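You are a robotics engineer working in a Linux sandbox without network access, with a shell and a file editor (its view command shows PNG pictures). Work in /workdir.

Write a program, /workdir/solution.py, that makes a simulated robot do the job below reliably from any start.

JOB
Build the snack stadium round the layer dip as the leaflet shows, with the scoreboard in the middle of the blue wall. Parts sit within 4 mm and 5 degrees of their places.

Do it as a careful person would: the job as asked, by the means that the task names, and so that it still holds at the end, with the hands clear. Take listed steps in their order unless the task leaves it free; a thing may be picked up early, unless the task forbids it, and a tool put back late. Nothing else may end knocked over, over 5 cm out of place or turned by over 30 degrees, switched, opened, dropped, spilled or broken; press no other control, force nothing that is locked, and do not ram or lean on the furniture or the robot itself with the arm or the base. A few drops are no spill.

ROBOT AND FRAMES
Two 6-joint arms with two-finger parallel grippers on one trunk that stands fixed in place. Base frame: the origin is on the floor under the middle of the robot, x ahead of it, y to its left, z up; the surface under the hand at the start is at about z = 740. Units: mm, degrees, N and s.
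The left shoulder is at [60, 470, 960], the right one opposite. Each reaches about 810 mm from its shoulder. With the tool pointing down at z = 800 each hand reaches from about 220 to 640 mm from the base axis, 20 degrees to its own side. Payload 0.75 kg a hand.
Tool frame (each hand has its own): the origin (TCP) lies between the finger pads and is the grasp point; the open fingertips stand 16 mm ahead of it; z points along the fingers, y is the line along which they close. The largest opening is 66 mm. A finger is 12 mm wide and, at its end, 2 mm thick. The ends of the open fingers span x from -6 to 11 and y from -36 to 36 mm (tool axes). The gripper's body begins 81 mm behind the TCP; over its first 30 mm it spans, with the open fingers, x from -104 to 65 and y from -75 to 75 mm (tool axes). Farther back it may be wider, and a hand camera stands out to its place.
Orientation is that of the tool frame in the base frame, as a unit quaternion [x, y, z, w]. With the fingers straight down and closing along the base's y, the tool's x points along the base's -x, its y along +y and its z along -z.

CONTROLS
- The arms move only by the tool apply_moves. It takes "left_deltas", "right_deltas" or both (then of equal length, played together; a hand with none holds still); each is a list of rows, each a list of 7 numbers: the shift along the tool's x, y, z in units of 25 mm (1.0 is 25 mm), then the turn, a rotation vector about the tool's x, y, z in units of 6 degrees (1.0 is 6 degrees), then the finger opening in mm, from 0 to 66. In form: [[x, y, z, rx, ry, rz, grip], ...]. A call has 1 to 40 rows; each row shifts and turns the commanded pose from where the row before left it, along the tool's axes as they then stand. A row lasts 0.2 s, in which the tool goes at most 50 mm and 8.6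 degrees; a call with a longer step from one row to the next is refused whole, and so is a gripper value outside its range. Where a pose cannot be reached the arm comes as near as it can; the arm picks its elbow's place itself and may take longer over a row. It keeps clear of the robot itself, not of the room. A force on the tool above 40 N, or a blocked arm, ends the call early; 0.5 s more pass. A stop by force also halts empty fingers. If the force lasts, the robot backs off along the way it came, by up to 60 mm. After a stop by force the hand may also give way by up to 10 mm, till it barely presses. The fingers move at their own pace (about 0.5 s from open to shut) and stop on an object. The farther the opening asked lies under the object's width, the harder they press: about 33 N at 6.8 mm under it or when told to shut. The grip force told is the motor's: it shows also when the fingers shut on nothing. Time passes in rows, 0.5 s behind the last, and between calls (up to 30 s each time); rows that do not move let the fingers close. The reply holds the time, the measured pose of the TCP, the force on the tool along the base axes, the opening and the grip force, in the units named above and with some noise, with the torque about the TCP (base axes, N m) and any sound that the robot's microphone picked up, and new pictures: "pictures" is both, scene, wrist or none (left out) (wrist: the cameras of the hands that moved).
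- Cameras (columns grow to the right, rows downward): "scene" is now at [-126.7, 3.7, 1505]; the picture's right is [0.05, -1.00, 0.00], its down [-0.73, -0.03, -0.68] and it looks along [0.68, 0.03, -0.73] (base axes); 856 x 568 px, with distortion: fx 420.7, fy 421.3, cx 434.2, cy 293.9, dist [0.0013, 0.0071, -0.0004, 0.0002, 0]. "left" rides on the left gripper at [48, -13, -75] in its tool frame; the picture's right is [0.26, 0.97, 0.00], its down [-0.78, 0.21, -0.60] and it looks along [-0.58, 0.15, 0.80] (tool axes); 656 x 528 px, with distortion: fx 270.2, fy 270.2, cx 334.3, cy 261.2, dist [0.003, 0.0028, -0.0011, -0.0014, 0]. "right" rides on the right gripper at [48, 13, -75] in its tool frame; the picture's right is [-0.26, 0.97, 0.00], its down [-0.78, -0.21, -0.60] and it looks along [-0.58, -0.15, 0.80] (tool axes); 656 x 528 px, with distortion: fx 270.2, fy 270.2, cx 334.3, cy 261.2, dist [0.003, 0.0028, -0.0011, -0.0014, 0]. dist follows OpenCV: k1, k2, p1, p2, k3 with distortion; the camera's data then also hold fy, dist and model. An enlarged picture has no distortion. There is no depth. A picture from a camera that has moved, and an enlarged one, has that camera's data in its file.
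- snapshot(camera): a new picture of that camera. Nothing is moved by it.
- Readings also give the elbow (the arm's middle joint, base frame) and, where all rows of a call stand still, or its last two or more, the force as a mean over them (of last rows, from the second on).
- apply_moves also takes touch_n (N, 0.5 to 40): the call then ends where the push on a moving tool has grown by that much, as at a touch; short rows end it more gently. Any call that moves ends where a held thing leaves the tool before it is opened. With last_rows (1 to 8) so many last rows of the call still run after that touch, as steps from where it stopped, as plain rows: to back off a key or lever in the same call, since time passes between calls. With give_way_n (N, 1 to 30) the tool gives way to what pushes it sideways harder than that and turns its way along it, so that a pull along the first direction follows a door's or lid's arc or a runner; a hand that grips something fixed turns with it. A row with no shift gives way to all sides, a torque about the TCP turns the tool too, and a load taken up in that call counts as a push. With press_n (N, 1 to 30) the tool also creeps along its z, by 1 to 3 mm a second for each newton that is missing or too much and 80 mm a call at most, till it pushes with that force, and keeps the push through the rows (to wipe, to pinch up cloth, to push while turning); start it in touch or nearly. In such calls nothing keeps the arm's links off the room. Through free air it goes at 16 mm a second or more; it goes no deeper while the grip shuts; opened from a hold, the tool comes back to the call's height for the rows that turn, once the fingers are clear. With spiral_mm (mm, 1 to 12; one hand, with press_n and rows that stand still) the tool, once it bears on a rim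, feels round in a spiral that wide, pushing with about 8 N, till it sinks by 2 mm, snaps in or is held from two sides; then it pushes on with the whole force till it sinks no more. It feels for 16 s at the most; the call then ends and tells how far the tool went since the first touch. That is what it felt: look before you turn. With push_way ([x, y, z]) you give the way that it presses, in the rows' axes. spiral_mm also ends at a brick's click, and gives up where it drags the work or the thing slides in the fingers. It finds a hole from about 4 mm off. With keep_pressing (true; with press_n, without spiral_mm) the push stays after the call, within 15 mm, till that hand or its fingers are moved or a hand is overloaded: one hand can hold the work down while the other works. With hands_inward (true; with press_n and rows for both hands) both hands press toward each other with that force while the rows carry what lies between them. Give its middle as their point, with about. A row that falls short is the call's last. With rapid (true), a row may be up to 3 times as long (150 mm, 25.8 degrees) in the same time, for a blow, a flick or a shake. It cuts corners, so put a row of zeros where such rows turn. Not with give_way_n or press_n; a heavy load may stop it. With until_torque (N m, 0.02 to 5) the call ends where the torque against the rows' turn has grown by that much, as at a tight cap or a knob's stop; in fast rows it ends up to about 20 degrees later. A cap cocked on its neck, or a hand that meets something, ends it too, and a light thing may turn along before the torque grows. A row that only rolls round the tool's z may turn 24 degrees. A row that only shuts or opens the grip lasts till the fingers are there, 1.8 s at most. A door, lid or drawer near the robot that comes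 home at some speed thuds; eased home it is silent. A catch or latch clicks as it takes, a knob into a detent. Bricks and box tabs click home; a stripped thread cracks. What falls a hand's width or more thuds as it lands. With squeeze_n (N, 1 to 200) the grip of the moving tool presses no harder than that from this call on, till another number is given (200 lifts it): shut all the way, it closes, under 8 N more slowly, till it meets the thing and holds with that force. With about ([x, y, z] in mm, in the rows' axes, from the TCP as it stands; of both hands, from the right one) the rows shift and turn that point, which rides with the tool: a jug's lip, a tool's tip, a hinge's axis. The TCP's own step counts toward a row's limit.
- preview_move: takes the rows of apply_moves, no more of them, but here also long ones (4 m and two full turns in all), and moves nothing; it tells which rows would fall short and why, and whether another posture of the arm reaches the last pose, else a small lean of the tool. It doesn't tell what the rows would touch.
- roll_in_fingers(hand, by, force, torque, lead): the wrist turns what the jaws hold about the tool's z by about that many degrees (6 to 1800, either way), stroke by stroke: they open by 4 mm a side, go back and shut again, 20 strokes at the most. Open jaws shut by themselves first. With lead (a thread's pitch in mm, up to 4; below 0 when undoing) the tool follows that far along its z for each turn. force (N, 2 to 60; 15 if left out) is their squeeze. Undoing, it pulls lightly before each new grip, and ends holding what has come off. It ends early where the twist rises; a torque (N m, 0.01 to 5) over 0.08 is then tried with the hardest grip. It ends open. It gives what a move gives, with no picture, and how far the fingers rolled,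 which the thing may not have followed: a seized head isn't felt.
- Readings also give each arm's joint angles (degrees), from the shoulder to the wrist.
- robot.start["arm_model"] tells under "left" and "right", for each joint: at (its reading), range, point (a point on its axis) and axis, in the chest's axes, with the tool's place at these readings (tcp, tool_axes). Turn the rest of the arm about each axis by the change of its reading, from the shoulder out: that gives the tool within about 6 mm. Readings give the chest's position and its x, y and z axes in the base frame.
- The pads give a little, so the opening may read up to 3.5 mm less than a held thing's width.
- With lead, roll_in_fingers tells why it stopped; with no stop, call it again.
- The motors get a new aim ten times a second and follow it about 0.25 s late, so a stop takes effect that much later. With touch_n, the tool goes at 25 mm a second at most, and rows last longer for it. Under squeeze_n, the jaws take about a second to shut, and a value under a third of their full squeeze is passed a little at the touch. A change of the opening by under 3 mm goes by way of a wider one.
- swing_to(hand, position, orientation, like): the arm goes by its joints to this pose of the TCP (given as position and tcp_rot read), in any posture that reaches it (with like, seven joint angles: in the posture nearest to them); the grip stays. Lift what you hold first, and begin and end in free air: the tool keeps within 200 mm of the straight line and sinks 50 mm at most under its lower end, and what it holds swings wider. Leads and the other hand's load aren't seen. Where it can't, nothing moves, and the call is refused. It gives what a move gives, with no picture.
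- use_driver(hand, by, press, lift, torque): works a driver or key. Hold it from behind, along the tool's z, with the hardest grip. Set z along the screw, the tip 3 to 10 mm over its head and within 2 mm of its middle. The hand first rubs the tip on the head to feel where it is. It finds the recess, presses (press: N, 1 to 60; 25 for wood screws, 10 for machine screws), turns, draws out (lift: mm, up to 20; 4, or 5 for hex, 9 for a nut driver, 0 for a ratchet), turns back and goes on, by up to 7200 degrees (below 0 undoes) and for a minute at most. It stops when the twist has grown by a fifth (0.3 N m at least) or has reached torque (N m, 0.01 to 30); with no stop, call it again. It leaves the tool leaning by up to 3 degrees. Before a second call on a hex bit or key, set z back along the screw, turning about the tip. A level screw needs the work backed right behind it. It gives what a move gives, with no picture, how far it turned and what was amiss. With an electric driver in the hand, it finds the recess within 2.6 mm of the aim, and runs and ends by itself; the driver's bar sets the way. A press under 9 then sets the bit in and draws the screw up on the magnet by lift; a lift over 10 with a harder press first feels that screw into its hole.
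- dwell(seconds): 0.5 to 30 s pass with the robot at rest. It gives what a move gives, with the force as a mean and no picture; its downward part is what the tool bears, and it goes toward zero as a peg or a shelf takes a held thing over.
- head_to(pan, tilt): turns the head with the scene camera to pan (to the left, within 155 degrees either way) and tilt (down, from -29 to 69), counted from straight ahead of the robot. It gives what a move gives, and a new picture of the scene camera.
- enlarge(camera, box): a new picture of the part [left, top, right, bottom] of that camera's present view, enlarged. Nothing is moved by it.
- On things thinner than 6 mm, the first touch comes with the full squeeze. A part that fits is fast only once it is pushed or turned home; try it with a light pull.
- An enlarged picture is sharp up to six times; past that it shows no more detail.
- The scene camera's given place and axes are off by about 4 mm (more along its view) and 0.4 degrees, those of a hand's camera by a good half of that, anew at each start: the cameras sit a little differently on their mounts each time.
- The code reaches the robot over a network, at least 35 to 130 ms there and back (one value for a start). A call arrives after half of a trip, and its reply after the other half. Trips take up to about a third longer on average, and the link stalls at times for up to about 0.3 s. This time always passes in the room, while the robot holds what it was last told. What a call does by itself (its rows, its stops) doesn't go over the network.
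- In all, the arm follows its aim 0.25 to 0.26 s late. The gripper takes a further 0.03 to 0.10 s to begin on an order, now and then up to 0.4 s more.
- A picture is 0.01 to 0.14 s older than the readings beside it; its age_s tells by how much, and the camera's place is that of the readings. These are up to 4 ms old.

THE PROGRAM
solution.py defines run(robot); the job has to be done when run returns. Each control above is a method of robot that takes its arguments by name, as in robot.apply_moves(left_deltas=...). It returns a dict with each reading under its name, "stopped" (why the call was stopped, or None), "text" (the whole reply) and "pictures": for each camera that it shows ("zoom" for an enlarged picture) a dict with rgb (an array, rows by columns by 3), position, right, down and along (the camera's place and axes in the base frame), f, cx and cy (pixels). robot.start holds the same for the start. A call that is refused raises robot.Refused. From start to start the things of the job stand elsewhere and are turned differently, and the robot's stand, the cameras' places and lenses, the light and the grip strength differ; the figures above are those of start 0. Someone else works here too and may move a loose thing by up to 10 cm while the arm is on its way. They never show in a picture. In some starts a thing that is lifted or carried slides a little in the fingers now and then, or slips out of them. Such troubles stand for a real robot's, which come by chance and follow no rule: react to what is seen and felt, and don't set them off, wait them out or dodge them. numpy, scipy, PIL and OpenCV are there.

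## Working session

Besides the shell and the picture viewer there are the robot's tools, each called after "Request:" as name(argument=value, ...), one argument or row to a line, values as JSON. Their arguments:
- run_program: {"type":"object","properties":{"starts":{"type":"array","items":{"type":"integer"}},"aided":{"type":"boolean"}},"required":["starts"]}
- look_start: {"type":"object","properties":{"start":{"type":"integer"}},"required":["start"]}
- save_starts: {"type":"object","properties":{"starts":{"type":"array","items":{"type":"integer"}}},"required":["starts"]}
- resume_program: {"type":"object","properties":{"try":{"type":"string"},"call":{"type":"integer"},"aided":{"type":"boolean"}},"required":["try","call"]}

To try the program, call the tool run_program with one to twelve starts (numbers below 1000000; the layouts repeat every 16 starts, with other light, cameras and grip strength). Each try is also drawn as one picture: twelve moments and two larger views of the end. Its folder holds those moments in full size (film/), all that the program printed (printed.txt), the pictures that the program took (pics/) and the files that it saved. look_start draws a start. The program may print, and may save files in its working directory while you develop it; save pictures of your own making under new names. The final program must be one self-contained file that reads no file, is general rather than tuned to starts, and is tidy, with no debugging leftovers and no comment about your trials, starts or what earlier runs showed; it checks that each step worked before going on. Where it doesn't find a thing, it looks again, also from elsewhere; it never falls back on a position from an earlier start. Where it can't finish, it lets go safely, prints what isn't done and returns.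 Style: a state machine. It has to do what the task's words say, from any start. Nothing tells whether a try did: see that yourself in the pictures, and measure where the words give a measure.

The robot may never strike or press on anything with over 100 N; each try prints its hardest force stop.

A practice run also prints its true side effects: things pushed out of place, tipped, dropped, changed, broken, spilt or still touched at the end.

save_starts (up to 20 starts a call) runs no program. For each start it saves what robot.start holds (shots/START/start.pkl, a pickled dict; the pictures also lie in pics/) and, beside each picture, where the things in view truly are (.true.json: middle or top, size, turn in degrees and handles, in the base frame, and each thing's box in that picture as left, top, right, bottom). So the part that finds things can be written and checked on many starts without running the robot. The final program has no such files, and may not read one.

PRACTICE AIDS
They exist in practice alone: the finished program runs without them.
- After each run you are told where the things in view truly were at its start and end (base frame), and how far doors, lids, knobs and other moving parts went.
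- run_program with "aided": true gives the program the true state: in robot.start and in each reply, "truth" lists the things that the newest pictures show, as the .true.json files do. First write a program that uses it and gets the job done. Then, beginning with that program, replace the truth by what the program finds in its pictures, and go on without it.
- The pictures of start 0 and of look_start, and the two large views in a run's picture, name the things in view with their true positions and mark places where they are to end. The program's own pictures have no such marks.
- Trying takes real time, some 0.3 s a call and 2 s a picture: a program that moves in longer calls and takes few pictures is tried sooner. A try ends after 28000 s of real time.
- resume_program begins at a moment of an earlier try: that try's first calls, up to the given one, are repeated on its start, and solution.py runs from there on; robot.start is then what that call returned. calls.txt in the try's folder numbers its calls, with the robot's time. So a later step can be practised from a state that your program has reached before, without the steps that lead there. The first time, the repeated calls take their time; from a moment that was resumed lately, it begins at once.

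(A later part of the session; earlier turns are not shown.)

View /workdir/v/mask.png

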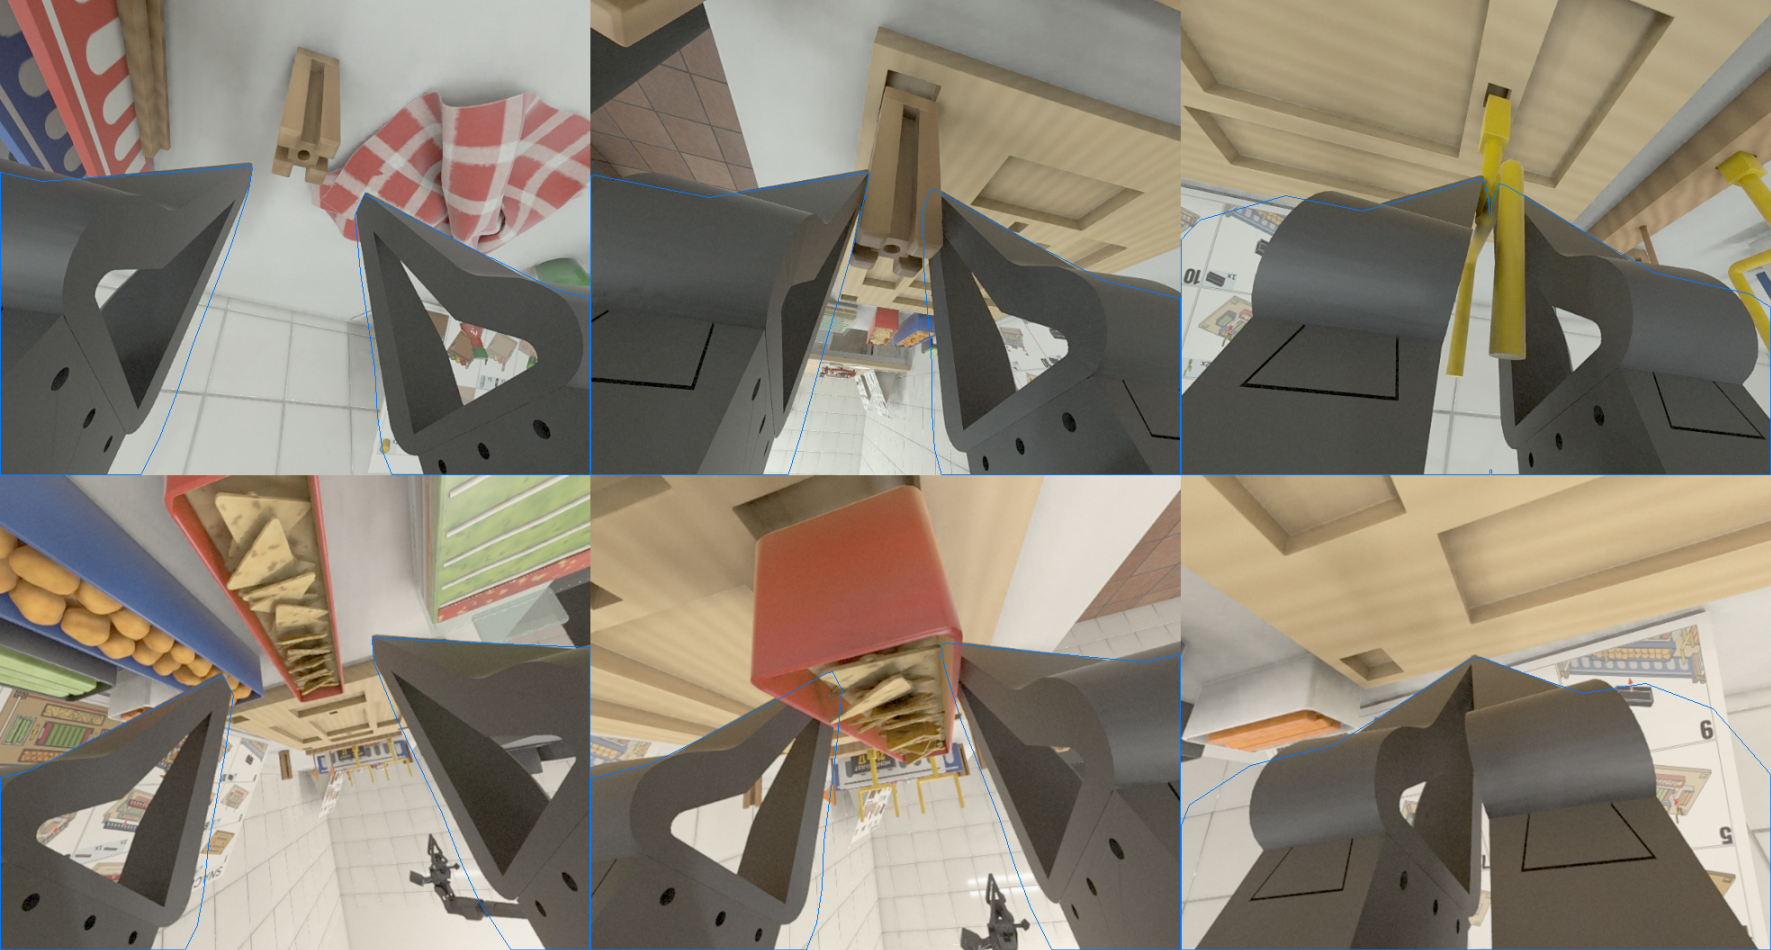

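```bash
cd /workdir; ls; ls dev src runs; wc -l src/*.py dev/*.py
```

```text
dev
lay.py
pics
runs
shots
solution.py
src
start0
v
dev:
D4.pkl
a1.py
a10.py
a11.py
a2.py
a3.py
a4.py
a5.py
a6.py
a7.py
a8.py
a9.py
cal7.pkl
e1.py
e2.py
e3.py
e4.py
e5.py
edges7.pkl
explib.py
kin.py
lib.py
mk.sh
t0.py
t1.py
view.py

runs:
002_start0
003_start0
004_start0
005_start1
005_start2
006_start15
006_start4
006_start7
007_start0
007_start1
007_start12
007_start2
007_start3
007_start5

src:
p0_geometry.py
p1_shapes.py
p2_parts.py
p3_vision.py
p4_kinematics.py
p4b_gripper.py
p5_arm.py
   85 src/p0_geometry.py
  115 src/p1_shapes.py
   92 src/p2_parts.py
  286 src/p3_vision.py
   95 src/p4_kinematics.py
   39 src/p4b_gripper.py
  183 src/p5_arm.py
   13 dev/a1.py
   44 dev/a10.py
   24 dev/a11.py
   19 dev/a2.py
   54 dev/a3.py
   26 dev/a4.py
    9 dev/a5.py
   24 dev/a6.py
   21 dev/a7.py
   17 dev/a8.py
    8 dev/a9.py
   18 dev/e1.py
   31 dev/e2.py
   30 dev/e3.py
   56 dev/e4.py
  152 dev/e5.py
   41 dev/explib.py
   36 dev/kin.py
   64 dev/lib.py
    7 dev/t0.py
   15 dev/t1.py
   14 dev/view.py
 1618 total
```

```bash
cd /workdir; cat src/p0*.py src/p1*.py src/p2*.py
```

```text
import itertools
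from dataclasses import dataclass, field

import cv2
import numpy as np
from scipy.optimize import least_squares
from scipy.spatial.transform import Rotation

# ---------------------------------------------------------------------------
# Poses: 4 x 4 matrices, millimetres
# ---------------------------------------------------------------------------

X, Y, Z = np.eye(3)
DEG = np.pi / 180


def unit(v):
    return v / np.maximum(np.linalg.norm(v, axis=-1, keepdims=True), 1e-12)


def rotation(vector):
    return cv2.Rodrigues(np.asarray(vector, float))[0]


def rotation_vector(matrix):
    return Rotation.from_matrix(matrix[:3, :3]).as_rotvec()


def pose(place=(0, 0, 0), turn=None):
    result = np.eye(4)
    result[:3, 3] = place
    if turn is not None:
        result[:3, :3] = turn
    return result


def upright(x=0.0, y=0.0, z=0.0, yaw=0.0):
    return pose((x, y, z), rotation(Z * yaw * DEG))


def inverse(t):
    return pose(-t[:3, :3].T @ t[:3, 3], t[:3, :3].T)


def carry(t, points):
    return np.asarray(points, float) @ t[:3, :3].T + t[:3, 3]


def nudged(t, twist):
    """Shift a pose and turn it about its own origin, both in its parent's axes."""
    return pose(t[:3, 3] + twist[:3], rotation(twist[3:]) @ t[:3, :3])


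def shifted(t, shift):
    return pose(t[:3, 3] + shift, t[:3, :3])


def twist_between(a, b):
    return np.r_[b[:3, 3] - a[:3, 3], rotation_vector(b[:3, :3] @ a[:3, :3].T)]


def gap_between(a, b):
    """Distance in mm and angle in degrees from one pose to another."""
    twist = twist_between(a, b)
    return np.linalg.norm(twist[:3]), np.linalg.norm(twist[3:]) / DEG


def yaw_of(t):
    return np.arctan2(t[1, 0], t[0, 0]) / DEG


def lean_of(t):
    return np.arccos(np.clip(t[2, 2], -1, 1)) / DEG


def wrapped(angle, period=360.0):
    return (angle + period / 2) % period - period / 2


def spread(shift=(0, 0, 0), turn=(0, 0, 0)):
    """Columns that span a pose's uncertainty, from deviations in mm and degrees."""
    sigma = np.r_[np.broadcast_to(shift, 3), np.broadcast_to(turn, 3) * DEG]
    return np.diag(sigma)[:, sigma > 0]


# ---------------------------------------------------------------------------
# Shapes: boxes that hide and collide, and sample points on the edges to be seen
# ---------------------------------------------------------------------------

def box(x, y, z, at=(0, 0)):
    """A box from its half sizes in x and y and its range in z."""
    return np.array([[at[0] - x, at[1] - y, z[0]], [at[0] + x, at[1] + y, z[1]]], float)


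def inside(boxes, points):
    if not len(boxes):
        return np.zeros(len(points), bool)
    points = points[:, None]
    return ((points > boxes[:, 0]) & (points < boxes[:, 1])).all(2).any(1)


def without(block, hole):
    """The boxes that remain of a box when another is cut out of it."""
    if (hole[1] <= block[0]).any() or (hole[0] >= block[1]).any():
        return [block]
    pieces, rest = [], block.copy()
    for axis in (2, 1, 0):
        for side in (0, 1):
            if rest[0, axis] < hole[side, axis] < rest[1, axis]:
                piece = rest.copy()
                piece[1 - side, axis] = rest[side, axis] = hole[side, axis]
                pieces.append(piece)
    return pieces


class Shape:
    """Each edge sample has a point, a direction, the normals of its two faces and a radius."""

    def __init__(self, colour, blocks=(), holes=(), radius=0.0, corner=0.0, step=2.5, keep=None):
        self.step = step
        self.colour = colour
        boxes = list(blocks)
        for hole in holes:
            boxes = [piece for block in boxes for piece in without(block, hole)]
        self.boxes = np.array(boxes).reshape(-1, 2, 3)
        self.point, self.along, self.first, self.second = np.zeros((4, 0, 3))
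        self.radius, self.kind, self.paint = np.zeros(0), np.zeros(0, int), np.zeros(0, int)
        for block in [*blocks, *holes]:
            for axis in range(3):
                self._add_box_edges(block, axis, radius, corner, keep)

    def _add_box_edges(self, block, axis, radius, corner, keep):
        one, two = [a for a in range(3) if a != axis]
        radius, trim = (corner, radius) if axis == 2 else (radius, corner)
        for i, j in itertools.product((0, 1), repeat=2):
            ends = block.copy()
            ends[:, one], ends[:, two] = block[i, one], block[j, two]
            ends[:, axis] += (trim, -trim)
            points = self._points_between(*ends)
            signs = list(itertools.product((-1, 1), repeat=2))
            normals = [(s * np.eye(3)[one], t * np.eye(3)[two]) for s, t in signs]
            filled = np.array([inside(self.boxes, points - 0.05 * (a + b)) for a, b in normals])
            for full, (a, b) in zip(filled, normals):
                chosen = full & (filled.sum(0) == 1)
                if keep is not None:
                    chosen &= keep(points, axis)
                self._append(points[chosen], np.eye(3)[axis], a, b, radius, CORNER, self.colour)

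    def _points_between(self, a, b):
        count = max(1, round(np.linalg.norm(b - a) / self.step) - 1)
        return a + (b - a) * np.linspace(0, 1, count + 2)[1:-1, None]

    def _append(self, points, along, first, second, radius, kind, colour):
        ones = np.ones(len(points), int)
        self.point = np.vstack([self.point, points - radius * (first + second)])
        self.along = np.vstack([self.along, np.outer(ones, along)])
        self.first = np.vstack([self.first, np.outer(ones, first)])
        self.second = np.vstack([self.second, np.outer(ones, second)])
        self.radius = np.r_[self.radius, ones * radius]
        self.kind = np.r_[self.kind, ones * kind]
        self.paint = np.r_[self.paint, ones * list(COLOURS).index(colour)]

    def add_edge(self, a, b, first, second, radius=0.0, kind=None, colour=None):
        a, b = np.array(a, float), np.array(b, float)
        self._append(self._points_between(a, b), unit(b - a), first, second, radius,
                     CORNER if kind is None else kind, colour or self.colour)

    def add_rod(self, a, b, radius):
        for start, end in ((a, b), (b, a)):
            self.add_edge(start, end, np.zeros(3), np.zeros(3), radius, ROD)
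        ends = np.array([a, b], float)
        margin = radius * 0.8 * (1 - np.abs(unit(ends[1] - ends[0])))
        self.boxes = np.vstack([self.boxes, [[ends.min(0) - margin, ends.max(0) + margin]]])

    def add_ring(self, z, radius, at=(0, 0), face=1, inward=False):
        """The rim of a round end that faces up or down, or of a round hole."""
        for angle in np.arange(12) * np.pi / 6:
            out = np.array([np.cos(angle), np.sin(angle), 0])
            self._append((out * radius + (*at, z))[None], np.cross(Z, out), face * Z,
                         -out if inward else out, 0.0, BRINK if inward else CORNER, self.colour)

    def add_outline(self, corners, normal, colour=None, kind=None):
        """The border of a flat patch whose corners run anticlockwise round its normal."""
        corners = np.array(corners, float)
        for a, b in zip(corners, np.roll(corners, -1, 0)):
            self.add_edge(a, b, normal, unit(np.cross(b - a, normal)),
                          kind=PATCH if kind is None else kind, colour=colour)

    @property
    def bounds(self):
        return np.array([self.boxes[:, 0].min(0), self.boxes[:, 1].max(0)])

    @property
    def corners(self):
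        return np.array(list(itertools.product(*self.bounds.T)))


# Kinds of edges: between two faces, along a round bar, round a flat patch, round a hollow.
CORNER, ROD, PATCH, BRINK = range(4)

# Colours after white balance: log(red / green), log(blue / green), their tolerances,
# and the range of brightness against the table's white.
COLOURS = {
    "bamboo": (0.24, -0.50, 0.10, 0.16, 0.25, 1.6),
    "walnut": (0.40, -0.42, 0.14, 0.16, 0.10, 1.2),
    "red": (1.15, -0.05, 0.40, 0.22, 0.10, 1.3),
    "blue": (-0.40, 0.65, 0.22, 0.28, 0.08, 1.3),
    "white": (0.0, 0.0, 0.08, 0.10, 0.45, 3.0),
    "black": (0.0, 0.0, 0.14, 0.16, 0.0, 0.42),
    "yellow": (0.24, -1.45, 0.14, 0.55, 0.25, 1.8),
    "orange": (0.75, -0.85, 0.22, 0.40, 0.20, 1.6),
    "green": (-0.22, -0.95, 0.16, 0.45, 0.20, 1.8),
    "glass": (0.0, 0.0, 1.5, 1.5, 0.0, 3.0),
}

BASE_TOP = 21.0
FLOOR = 9.0
POST_AT = (163.0, 120.0)
GOAL_AT = 90.0
SIDE_TRAY_AT = 84.0
END_TRAY_AT = 127.0


def base_shape():
    hollows = [(76, 46, 0, 0)]
    for s in (-1, 1):
        hollows += [(96, 24, 0, s * SIDE_TRAY_AT), (24, 51, s * END_TRAY_AT, 0),
                    (6.6, 6.6, s * GOAL_AT, 0)]
        hollows += [(13.6, 13.6, s * POST_AT[0], t * POST_AT[1]) for t in (-1, 1)]
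    shape = Shape("bamboo", [box(185, 142, (0, BASE_TOP))],
                  [box(x, y, (FLOOR, 30), at) for x, y, *at in hollows],
                  step=4.0, keep=lambda points, axis: (np.abs(points[:, :2]) > (184, 141)).any(1)
                  & (points[:, 2] > 1))
    for x, y, u, v in hollows:
        shape.step = 2.0 if x < 20 else 4.0
        shape.add_outline([(u - x, v - y, BASE_TOP), (u - x, v + y, BASE_TOP),
                           (u + x, v + y, BASE_TOP), (u + x, v - y, BASE_TOP)], Z, kind=BRINK)
    return shape



def dish_shape():
    shape = Shape("green", [box(71.5, 41.5, (3, 37))], keep=lambda points, axis: points[:, 0] > 99)
    for s in (-1, 1):
        near, far = sorted((s * 57.0, s * 71.5))
        shape.add_outline([(near, -41, 37), (far, -41, 37), (far, 41, 37), (near, 41, 37)], Z, "red")
        shape.add_edge((-55, s * 41.5, 37), (55, s * 41.5, 37), Z, s * Y)
        shape.add_edge((-66, s * 41.5, 3), (66, s * 41.5, 3), -Z, s * Y, colour="glass")
        shape.add_edge((s * 71.5, -36, 3), (s * 71.5, 36, 3), -Z, s * X, colour="glass")
    return shape


def tray_shape(colour, half):
    return Shape(colour, [box(half, 23, (0, 42))], [box(half - 2.5, 20.5, (30, 50))], radius=1.0, corner=4.0)


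def goal_shape():
    shape = Shape("yellow", [box(6, 6, (0, 22))], step=1.5)
    shape.add_rod((0, 0, 22), (0, 0, 72), 3.5)
    shape.add_rod((0, -25, 75), (0, 25, 75), 3.0)
    for s in (-1, 1):
        shape.add_rod((0, s * 28, 78), (0, s * 28, 125), 3.0)
        shape.add_ring(125, 3.0, at=(0, s * 28))
    return shape


def post_shape():
    slots = [box(4, 4, (12, 90), at) for at in ((11, 0), (-11, 0), (0, 11), (0, -11))]
    shape = Shape("walnut", [box(13, 13, (0, 84))], slots + [box(4, 20, (77, 90)), box(20, 4, (77, 90)),
                                                             box(7, 7, (77, 90))], radius=0.6, corner=0.6, step=2.0)
    shape.add_ring(77, 3.0, inward=True)
    return shape


def wall_shape(colour, half):
    return Shape(colour, [box(half, 3, (0, 65))])


def board_shape():
    return Shape("black", [box(35, 8, (0, 44))], [box(40, 3.8, (-1, 12))], step=2.0)


def pennant_shape():
    shape = Shape("walnut", step=1.5)
    shape.add_rod((0, 0, 0), (0, 0, 95), 2.5)
    shape.add_ring(95, 2.5)
    shape.add_ring(0, 2.5, face=-1)
    flag = [(2.5, 0, 69), (45.5, 0, 81), (2.5, 0, 93)]
    shape.add_outline(flag, -Y, "orange")
    shape.add_outline(flag[::-1], Y, "orange")
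    return shape
```

```bash
cd /workdir; cat src/p3*.py
```

```text
# ---------------------------------------------------------------------------
# Vision: fit the poses of known shapes, and of cameras, to the edges in pictures
# ---------------------------------------------------------------------------

class Frame:
    """A pose in its parent, free to move within the spread of its prior."""

    def __init__(self, prior, freedom=None, parent=None):
        self.prior, self.parent = prior, parent
        self.freedom = np.zeros((6, 0)) if freedom is None else freedom
        self.value = np.zeros(self.freedom.shape[1])
        self.covariance = self.freedom @ self.freedom.T

    @property
    def local(self):
        return nudged(self.prior, self.freedom @ self.value)

    @property
    def world(self):
        return self.local if self.parent is None else self.parent.world @ self.local

    @property
    def chain(self):
        return [self] + ([] if self.parent is None else self.parent.chain)


class Picture:
    def __init__(self, data, white=None):
        self.rgb = np.asarray(data["rgb"])
        self.focal = np.array([data["f"], data.get("fy") or data["f"]], float)
        self.centre = np.array([data["cx"], data["cy"]], float) - PIXEL_CENTRE
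        self.lens = np.zeros(5) if data.get("dist") is None else np.asarray(data["dist"], float)
        axes = np.column_stack([data["right"], data["down"], data["along"]])
        self.told = pose(data["position"], Rotation.from_matrix(axes).as_matrix())
        self.size = np.array(self.rgb.shape[1::-1])
        self.white = white_of(self.rgb) if white is None else white
        self.image = self.rgb.astype(np.float32) * (170 / self.white).astype(np.float32)
        self.hidden = np.zeros(self.rgb.shape[:2], np.uint8)
        self.camera = Frame(self.told)

    def project(self, points):
        """Pixels of points that are given in the camera's frame."""
        flat = np.clip(points[..., :2] / np.maximum(points[..., 2:], 1.0), -3, 3)
        k1, k2, p1, p2, k3 = self.lens
        x, y = flat[..., 0], flat[..., 1]
        r = np.minimum(x * x + y * y, 4.0)
        gain = 1 + r * (k1 + r * (k2 + r * k3))
        bent = np.stack([x * gain + 2 * p1 * x * y + p2 * (r + 2 * x * x),
                         y * gain + 2 * p2 * x * y + p1 * (r + 2 * y * y)], -1)
        return bent * self.focal + self.centre

    def pixels(self, points):
        return self.project(carry(inverse(self.camera.world), points))

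    def on_plane(self, pixels, height):
        """Where the rays through pixels meet a level plane."""
        pixels = np.asarray(pixels, float)
        rays = np.concatenate([(pixels - self.centre) / self.focal, np.ones_like(pixels[..., :1])], -1)
        rays[..., :2] -= (self.project(rays * 100) - pixels) / self.focal
        eye = self.camera.world
        rays = rays @ eye[:3, :3].T
        return eye[:3, 3] + rays * (height - eye[2, 3]) / np.minimum(rays[..., 2:], -1e-3)

    def hide(self, pieces, margin):
        """Mask convex pieces, each given by its corners."""
        mask = np.zeros_like(self.hidden)
        for corners in pieces:
            points = carry(inverse(self.camera.world), corners)
            front, back = points[points[:, 2] >= 4, None], points[points[:, 2] < 4]
            if len(front):
                cuts = front + (back - front) * (4 - front[..., 2:]) / (back - front)[..., 2:]
                points = np.vstack([front[:, 0], cuts.reshape(-1, 3)])
                pixels = points[:, :2] / points[:, 2:] * self.focal + self.centre
                cv2.fillConvexPoly(mask, cv2.convexHull(np.rint(pixels).astype(np.int32)), 1)
        size = 2 * int(margin) + 1
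        self.hidden |= cv2.dilate(mask, np.ones((size, size), np.uint8))

    def shows(self, pixels, margin=3):
        within = ((pixels >= margin) & (pixels < self.size - 1 - margin)).all(-1)
        index = np.clip(np.rint(pixels).astype(int), 0, self.size - 1)
        return within & (self.hidden[index[..., 1], index[..., 0]] == 0)

    def sample(self, pixels):
        pixels = pixels.astype(np.float32)
        return cv2.remap(self.image, pixels[..., 0], pixels[..., 1], cv2.INTER_LINEAR,
                         borderMode=cv2.BORDER_REPLICATE)


PIXEL_CENTRE = 0.5
PALETTE = np.array(list(COLOURS.values()))


def white_of(rgb):
    """The colour of the table and the tiles: the commonest light grey of a picture."""
    pixels = rgb[::4, ::4].reshape(-1, 3).astype(float) + 1
    pixels = pixels[pixels.sum(1) > 0.6 * np.percentile(pixels.sum(1), 90)]
    tint = np.log(pixels[:, ::2] / pixels[:, 1:2])
    centre = np.array([0.04, -0.08])
    for reach in (0.25, 0.12, 0.06):
        near = np.linalg.norm(tint - centre, axis=1) < reach
        if near.sum() < 50:
            break
        centre = np.median(tint[near], 0)
    return np.exp([centre[0], 0, centre[1]]) * np.median(pixels[near if near.any() else ~near, 1])


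def likeness(colours, paint):
    """How much balanced colours look like paints (rows of the palette), from 0 to 1."""
    logs = np.log(colours + 8.0)
    red = (logs[..., 0] - logs[..., 1] - paint[..., 0]) / paint[..., 2]
    blue = (logs[..., 2] - logs[..., 1] - paint[..., 1]) / paint[..., 3]
    light = colours.max(-1) / 170
    beyond = np.maximum(paint[..., 4] / np.maximum(light, 1e-3), light / paint[..., 5])
    beyond = np.maximum(beyond - 1, 0) / 0.2
    return np.exp(-0.5 * ((red ** 2 + blue ** 2) / 2 + beyond ** 2))


def blocked(eye, points, solids):
    """Whether the line from the eye to each point passes through one of (boxes, pose)."""
    result = np.zeros(len(points), bool)
    for boxes, place in solids:
        into = inverse(place)
        origin = carry(into, eye)
        rays = carry(into, points) - origin
        rays = np.where(np.abs(rays) < 1e-9, 1e-9, rays)
        outer = np.array([[boxes[:, 0].min(0), boxes[:, 1].max(0)]])
        near = np.flatnonzero(~result & pierced(origin, rays, outer))
        if len(near):
            result[near] = pierced(origin, rays[near], boxes)
    return result


def pierced(origin, rays, boxes):
    low = (boxes[:, 0] + 0.15 - origin) / rays[:, None]
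    high = (boxes[:, 1] - 0.15 - origin) / rays[:, None]
    enter, leave = np.minimum(low, high).max(2), np.maximum(low, high).min(2)
    end = 1 - 1.0 / np.linalg.norm(rays, axis=1)[:, None]
    return ((enter < leave) & (leave > 0) & (enter < end)).any(1)


class Sight:
    """One shape, at the pose of a frame, as one picture should show it."""

    def __init__(self, picture, shape, frame, weight=1.0, most=260):
        self.picture, self.shape, self.frame = picture, shape, frame
        self.weight, self.most = weight, most
        self.count = 0
        self.agreement = 0.0

    def lay_out(self, solids):
        """Pick the samples that are in view, with their pixels and outward normals."""
        shape, picture, place = self.shape, self.picture, self.frame.world
        camera = picture.camera.world
        towards = unit(carry(inverse(place), camera[:3, 3]) - shape.point)
        facing = np.array([(shape.first * towards).sum(1), (shape.second * towards).sum(1)])
        corner = shape.kind == CORNER
        crease = corner & (facing > 0.06).all(0)
        seen = np.where(corner, (facing > 0.06).any(0), (shape.kind == ROD) | (facing[0] > 0.1))
        seen &= ~(crease & (shape.radius > 1.6))
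        out = unit(np.cross(shape.along, towards))
        lead = np.where((corner & ~crease)[:, None], shape.first + shape.second, shape.second)
        out *= np.where((out * lead).sum(1) < 0, -1, 1)[:, None]
        bulge = np.where(crease[:, None], (shape.first + shape.second) * 0.7071, out)
        points = carry(place, shape.point + bulge * shape.radius[:, None])
        local = carry(inverse(camera), points)
        pixels = picture.project(local)
        seen &= (local[:, 2] > 25) & picture.shows(pixels) & (np.abs((shape.along * towards).sum(1)) < 0.985)
        index = np.flatnonzero(seen)
        index = index[~blocked(camera[:3, 3], points[index], solids + [(shape.boxes, place)])]
        if len(index) > self.most:
            index = index[np.linspace(0, len(index) - 1, self.most).astype(int)]
        self.index, self.count = index, len(index)
        self.points, self.pixels, self.crease = points[index], pixels[index], crease[index]
        steps = [(picture.project(local[index] + 0.1 * camera[axis, :3]) - self.pixels) / 0.1
                 for axis in range(3)]
        motion = np.stack(steps, -1)
        tangent = np.einsum("nij,nj->ni", motion, shape.along[index] @ place[:3, :3].T)
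        self.reach = np.clip(np.linalg.norm(tangent, axis=1) * 1.2, 1.0, 4.0)
        self.tangent = unit(tangent)
        normal = self.tangent[:, ::-1] * (1, -1)
        outward = np.einsum("nij,nj->ni", motion, out[index] @ place[:3, :3].T)
        self.normal = normal * np.where((normal * outward).sum(1) < 0, -1, 1)[:, None]
        self.gradient = np.einsum("ni,nij->nj", self.normal, motion)

    def jacobian(self, frames):
        """How the samples move along their normals with the free values of the frames."""
        blocks = []
        for frame in frames:
            sign = (frame in self.frame.chain) - (frame in self.picture.camera.chain)
            axes = np.eye(3) if frame.parent is None else frame.parent.world[:3, :3]
            moment = np.cross(self.points - frame.world[:3, 3], self.gradient)
            blocks.append(sign * np.hstack([self.gradient @ axes, moment @ axes]) @ frame.freedom)
        return np.hstack(blocks) if blocks else np.zeros((self.count, 0))

    def find_edges(self, width, most=4):
        """The likeliest edges along each sample's normal: their offsets and merits."""
        picture = self.picture
        steps = np.arange(-width - 4, width + 5)
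        line = self.pixels[:, None] + steps[:, None] * self.normal[:, None]
        aside = (self.tangent * self.reach[:, None])[:, None]
        profile = sum(picture.sample(line + k * aside) for k in np.linspace(-1, 1, 5)) / 5
        slope = np.linalg.norm(profile[:, 2:] - profile[:, :-2], axis=2)
        before, here, after = slope[:, 2:-4], slope[:, 3:-3], slope[:, 4:-2]
        peak = (here > before) & (here >= after)
        offset = steps[4:-4] + 0.5 * (before - after) / np.minimum(before + after - 2 * here, -1e-6)
        inner, outer = profile[:, 2:-6], profile[:, 6:-2]
        contrast = here / (np.maximum(inner.max(2), outer.max(2)) + 40)
        merit = peak * contrast ** 2 / (contrast ** 2 + 0.05 ** 2) * picture.shows(line[:, 4:-4], 1)
        paint = PALETTE[self.shape.paint[self.index]][:, None]
        within, beyond = likeness(inner, paint), likeness(outer, paint)
        brink = (self.shape.kind[self.index] == BRINK)[:, None]
        darker = outer.sum(2) < inner.sum(2)
        merit *= within * np.where(self.crease[:, None], 0.7 * beyond,
                                   np.where(brink, darker, 1 - 0.4 * beyond))
        best = np.argsort(-merit * (1 - 0.2 * np.abs(steps[4:-4]) / width), axis=1)[:, :most]
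        return np.take_along_axis(offset, best, 1), np.take_along_axis(merit, best, 1)


def fit(sights, solids=(), search=True, rounds=3):
    """Move the free frames until the sights agree with their pictures.

    Solids are (shape, frame) pairs that may hide an edge."""
    frames = [f for s in sights for f in s.frame.chain + s.picture.camera.chain if len(f.value)]
    frames = list(dict.fromkeys(frames))
    ends = np.cumsum([len(f.value) for f in frames])
    for turn in range(rounds):
        wide = search and turn == 0
        for sight in sights:
            sight.lay_out([(s.boxes, f.world) for s, f in solids if f is not sight.frame])
        live = [s for s in sights if s.count]
        if not live or not frames:
            break
        jacobian = np.vstack([s.jacobian(frames) for s in live])
        width = np.percentile(np.linalg.norm(jacobian, axis=1), 80) * 3 if wide else 4
        width = int(np.clip(width, 4, 70))
        found = [s.find_edges(width, 6 if width > 12 else 3) for s in live]
        offsets, merits = (np.vstack(part) for part in zip(*found))
        weights = np.concatenate([np.full(s.count, s.weight) for s in live])
        value = np.concatenate([f.value for f in frames])
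        offsets = offsets + (jacobian @ value)[:, None]
        if width > 5:
            value = best_guess(jacobian, offsets, merits * weights[:, None], width)
        value, covariance, support = polish(jacobian, offsets, merits, weights, value)
        for frame, end in zip(frames, ends):
            own = slice(end - len(frame.value), end)
            frame.value = value[own]
            frame.covariance = frame.freedom @ covariance[own, own] @ frame.freedom.T
        for sight, share in zip(live, np.split(support, np.cumsum([s.count for s in live])[:-1])):
            sight.support, sight.agreement = share, share.mean()


def best_guess(jacobian, offsets, merits, width, count=160):
    """Let guesses from all over the prior slide onto edges, and return the best."""
    every = max(1, len(jacobian) // 220)
    jacobian, offsets, merits = (a[::every].astype(np.float32) for a in (jacobian, offsets, merits))
    size = jacobian.shape[1]
    guesses = np.random.default_rng(0).normal(size=(count, size)).astype(np.float32) * 1.2
    guesses[:count // 4] *= 0.4
    guesses[0] = 0
    outer = (jacobian[:, :, None] * jacobian[:, None]).reshape(len(jacobian), -1)
    for stage, sigma in enumerate(np.geomspace(max(width / 6, 2.0), 1.2, 9).tolist()):
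        miss = offsets - (guesses @ jacobian.T)[..., None]
        share = merits * np.exp(-0.5 * (miss / sigma) ** 2)
        score = share.max(2).sum(1) - 0.5 * (guesses ** 2).sum(1)
        if stage in (4, 6):
            kept = np.argsort(-score)[:len(guesses) // 2]
            guesses, miss, share, score = guesses[kept], miss[kept], share[kept], score[kept]
        share /= (share.sum(2, keepdims=True) + 0.15) * sigma ** 2 * 4
        normal = (share.sum(2) @ outer).reshape(-1, size, size) + np.eye(size, dtype=np.float32)
        pull = (share * miss).sum(2) @ jacobian - guesses
        guesses = guesses + np.linalg.solve(normal, pull[..., None])[..., 0]
    return guesses[np.argmax(score)].astype(float)


def polish(jacobian, offsets, merits, weights, value):
    """Robust least squares on the nearest edges: values, their covariance, each sample's support."""
    for sigma in (1.8, 1.4, 1.1, 0.9, 0.8, 0.7):
        miss = offsets - (jacobian @ value)[:, None]
        share = merits * np.exp(-0.5 * (miss / sigma) ** 2)
        share *= weights[:, None] / (share.sum(1, keepdims=True) + 0.15)
        normal = (jacobian.T * share.sum(1)) @ jacobian + np.eye(len(value))
        value = value + np.linalg.solve(normal, (share * miss).sum(1) @ jacobian - value)
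    support = (np.minimum(merits * 4, 1) * np.exp(-0.5 * (miss / 1.2) ** 2)).max(1)
    return value, np.linalg.inv(normal), support
```

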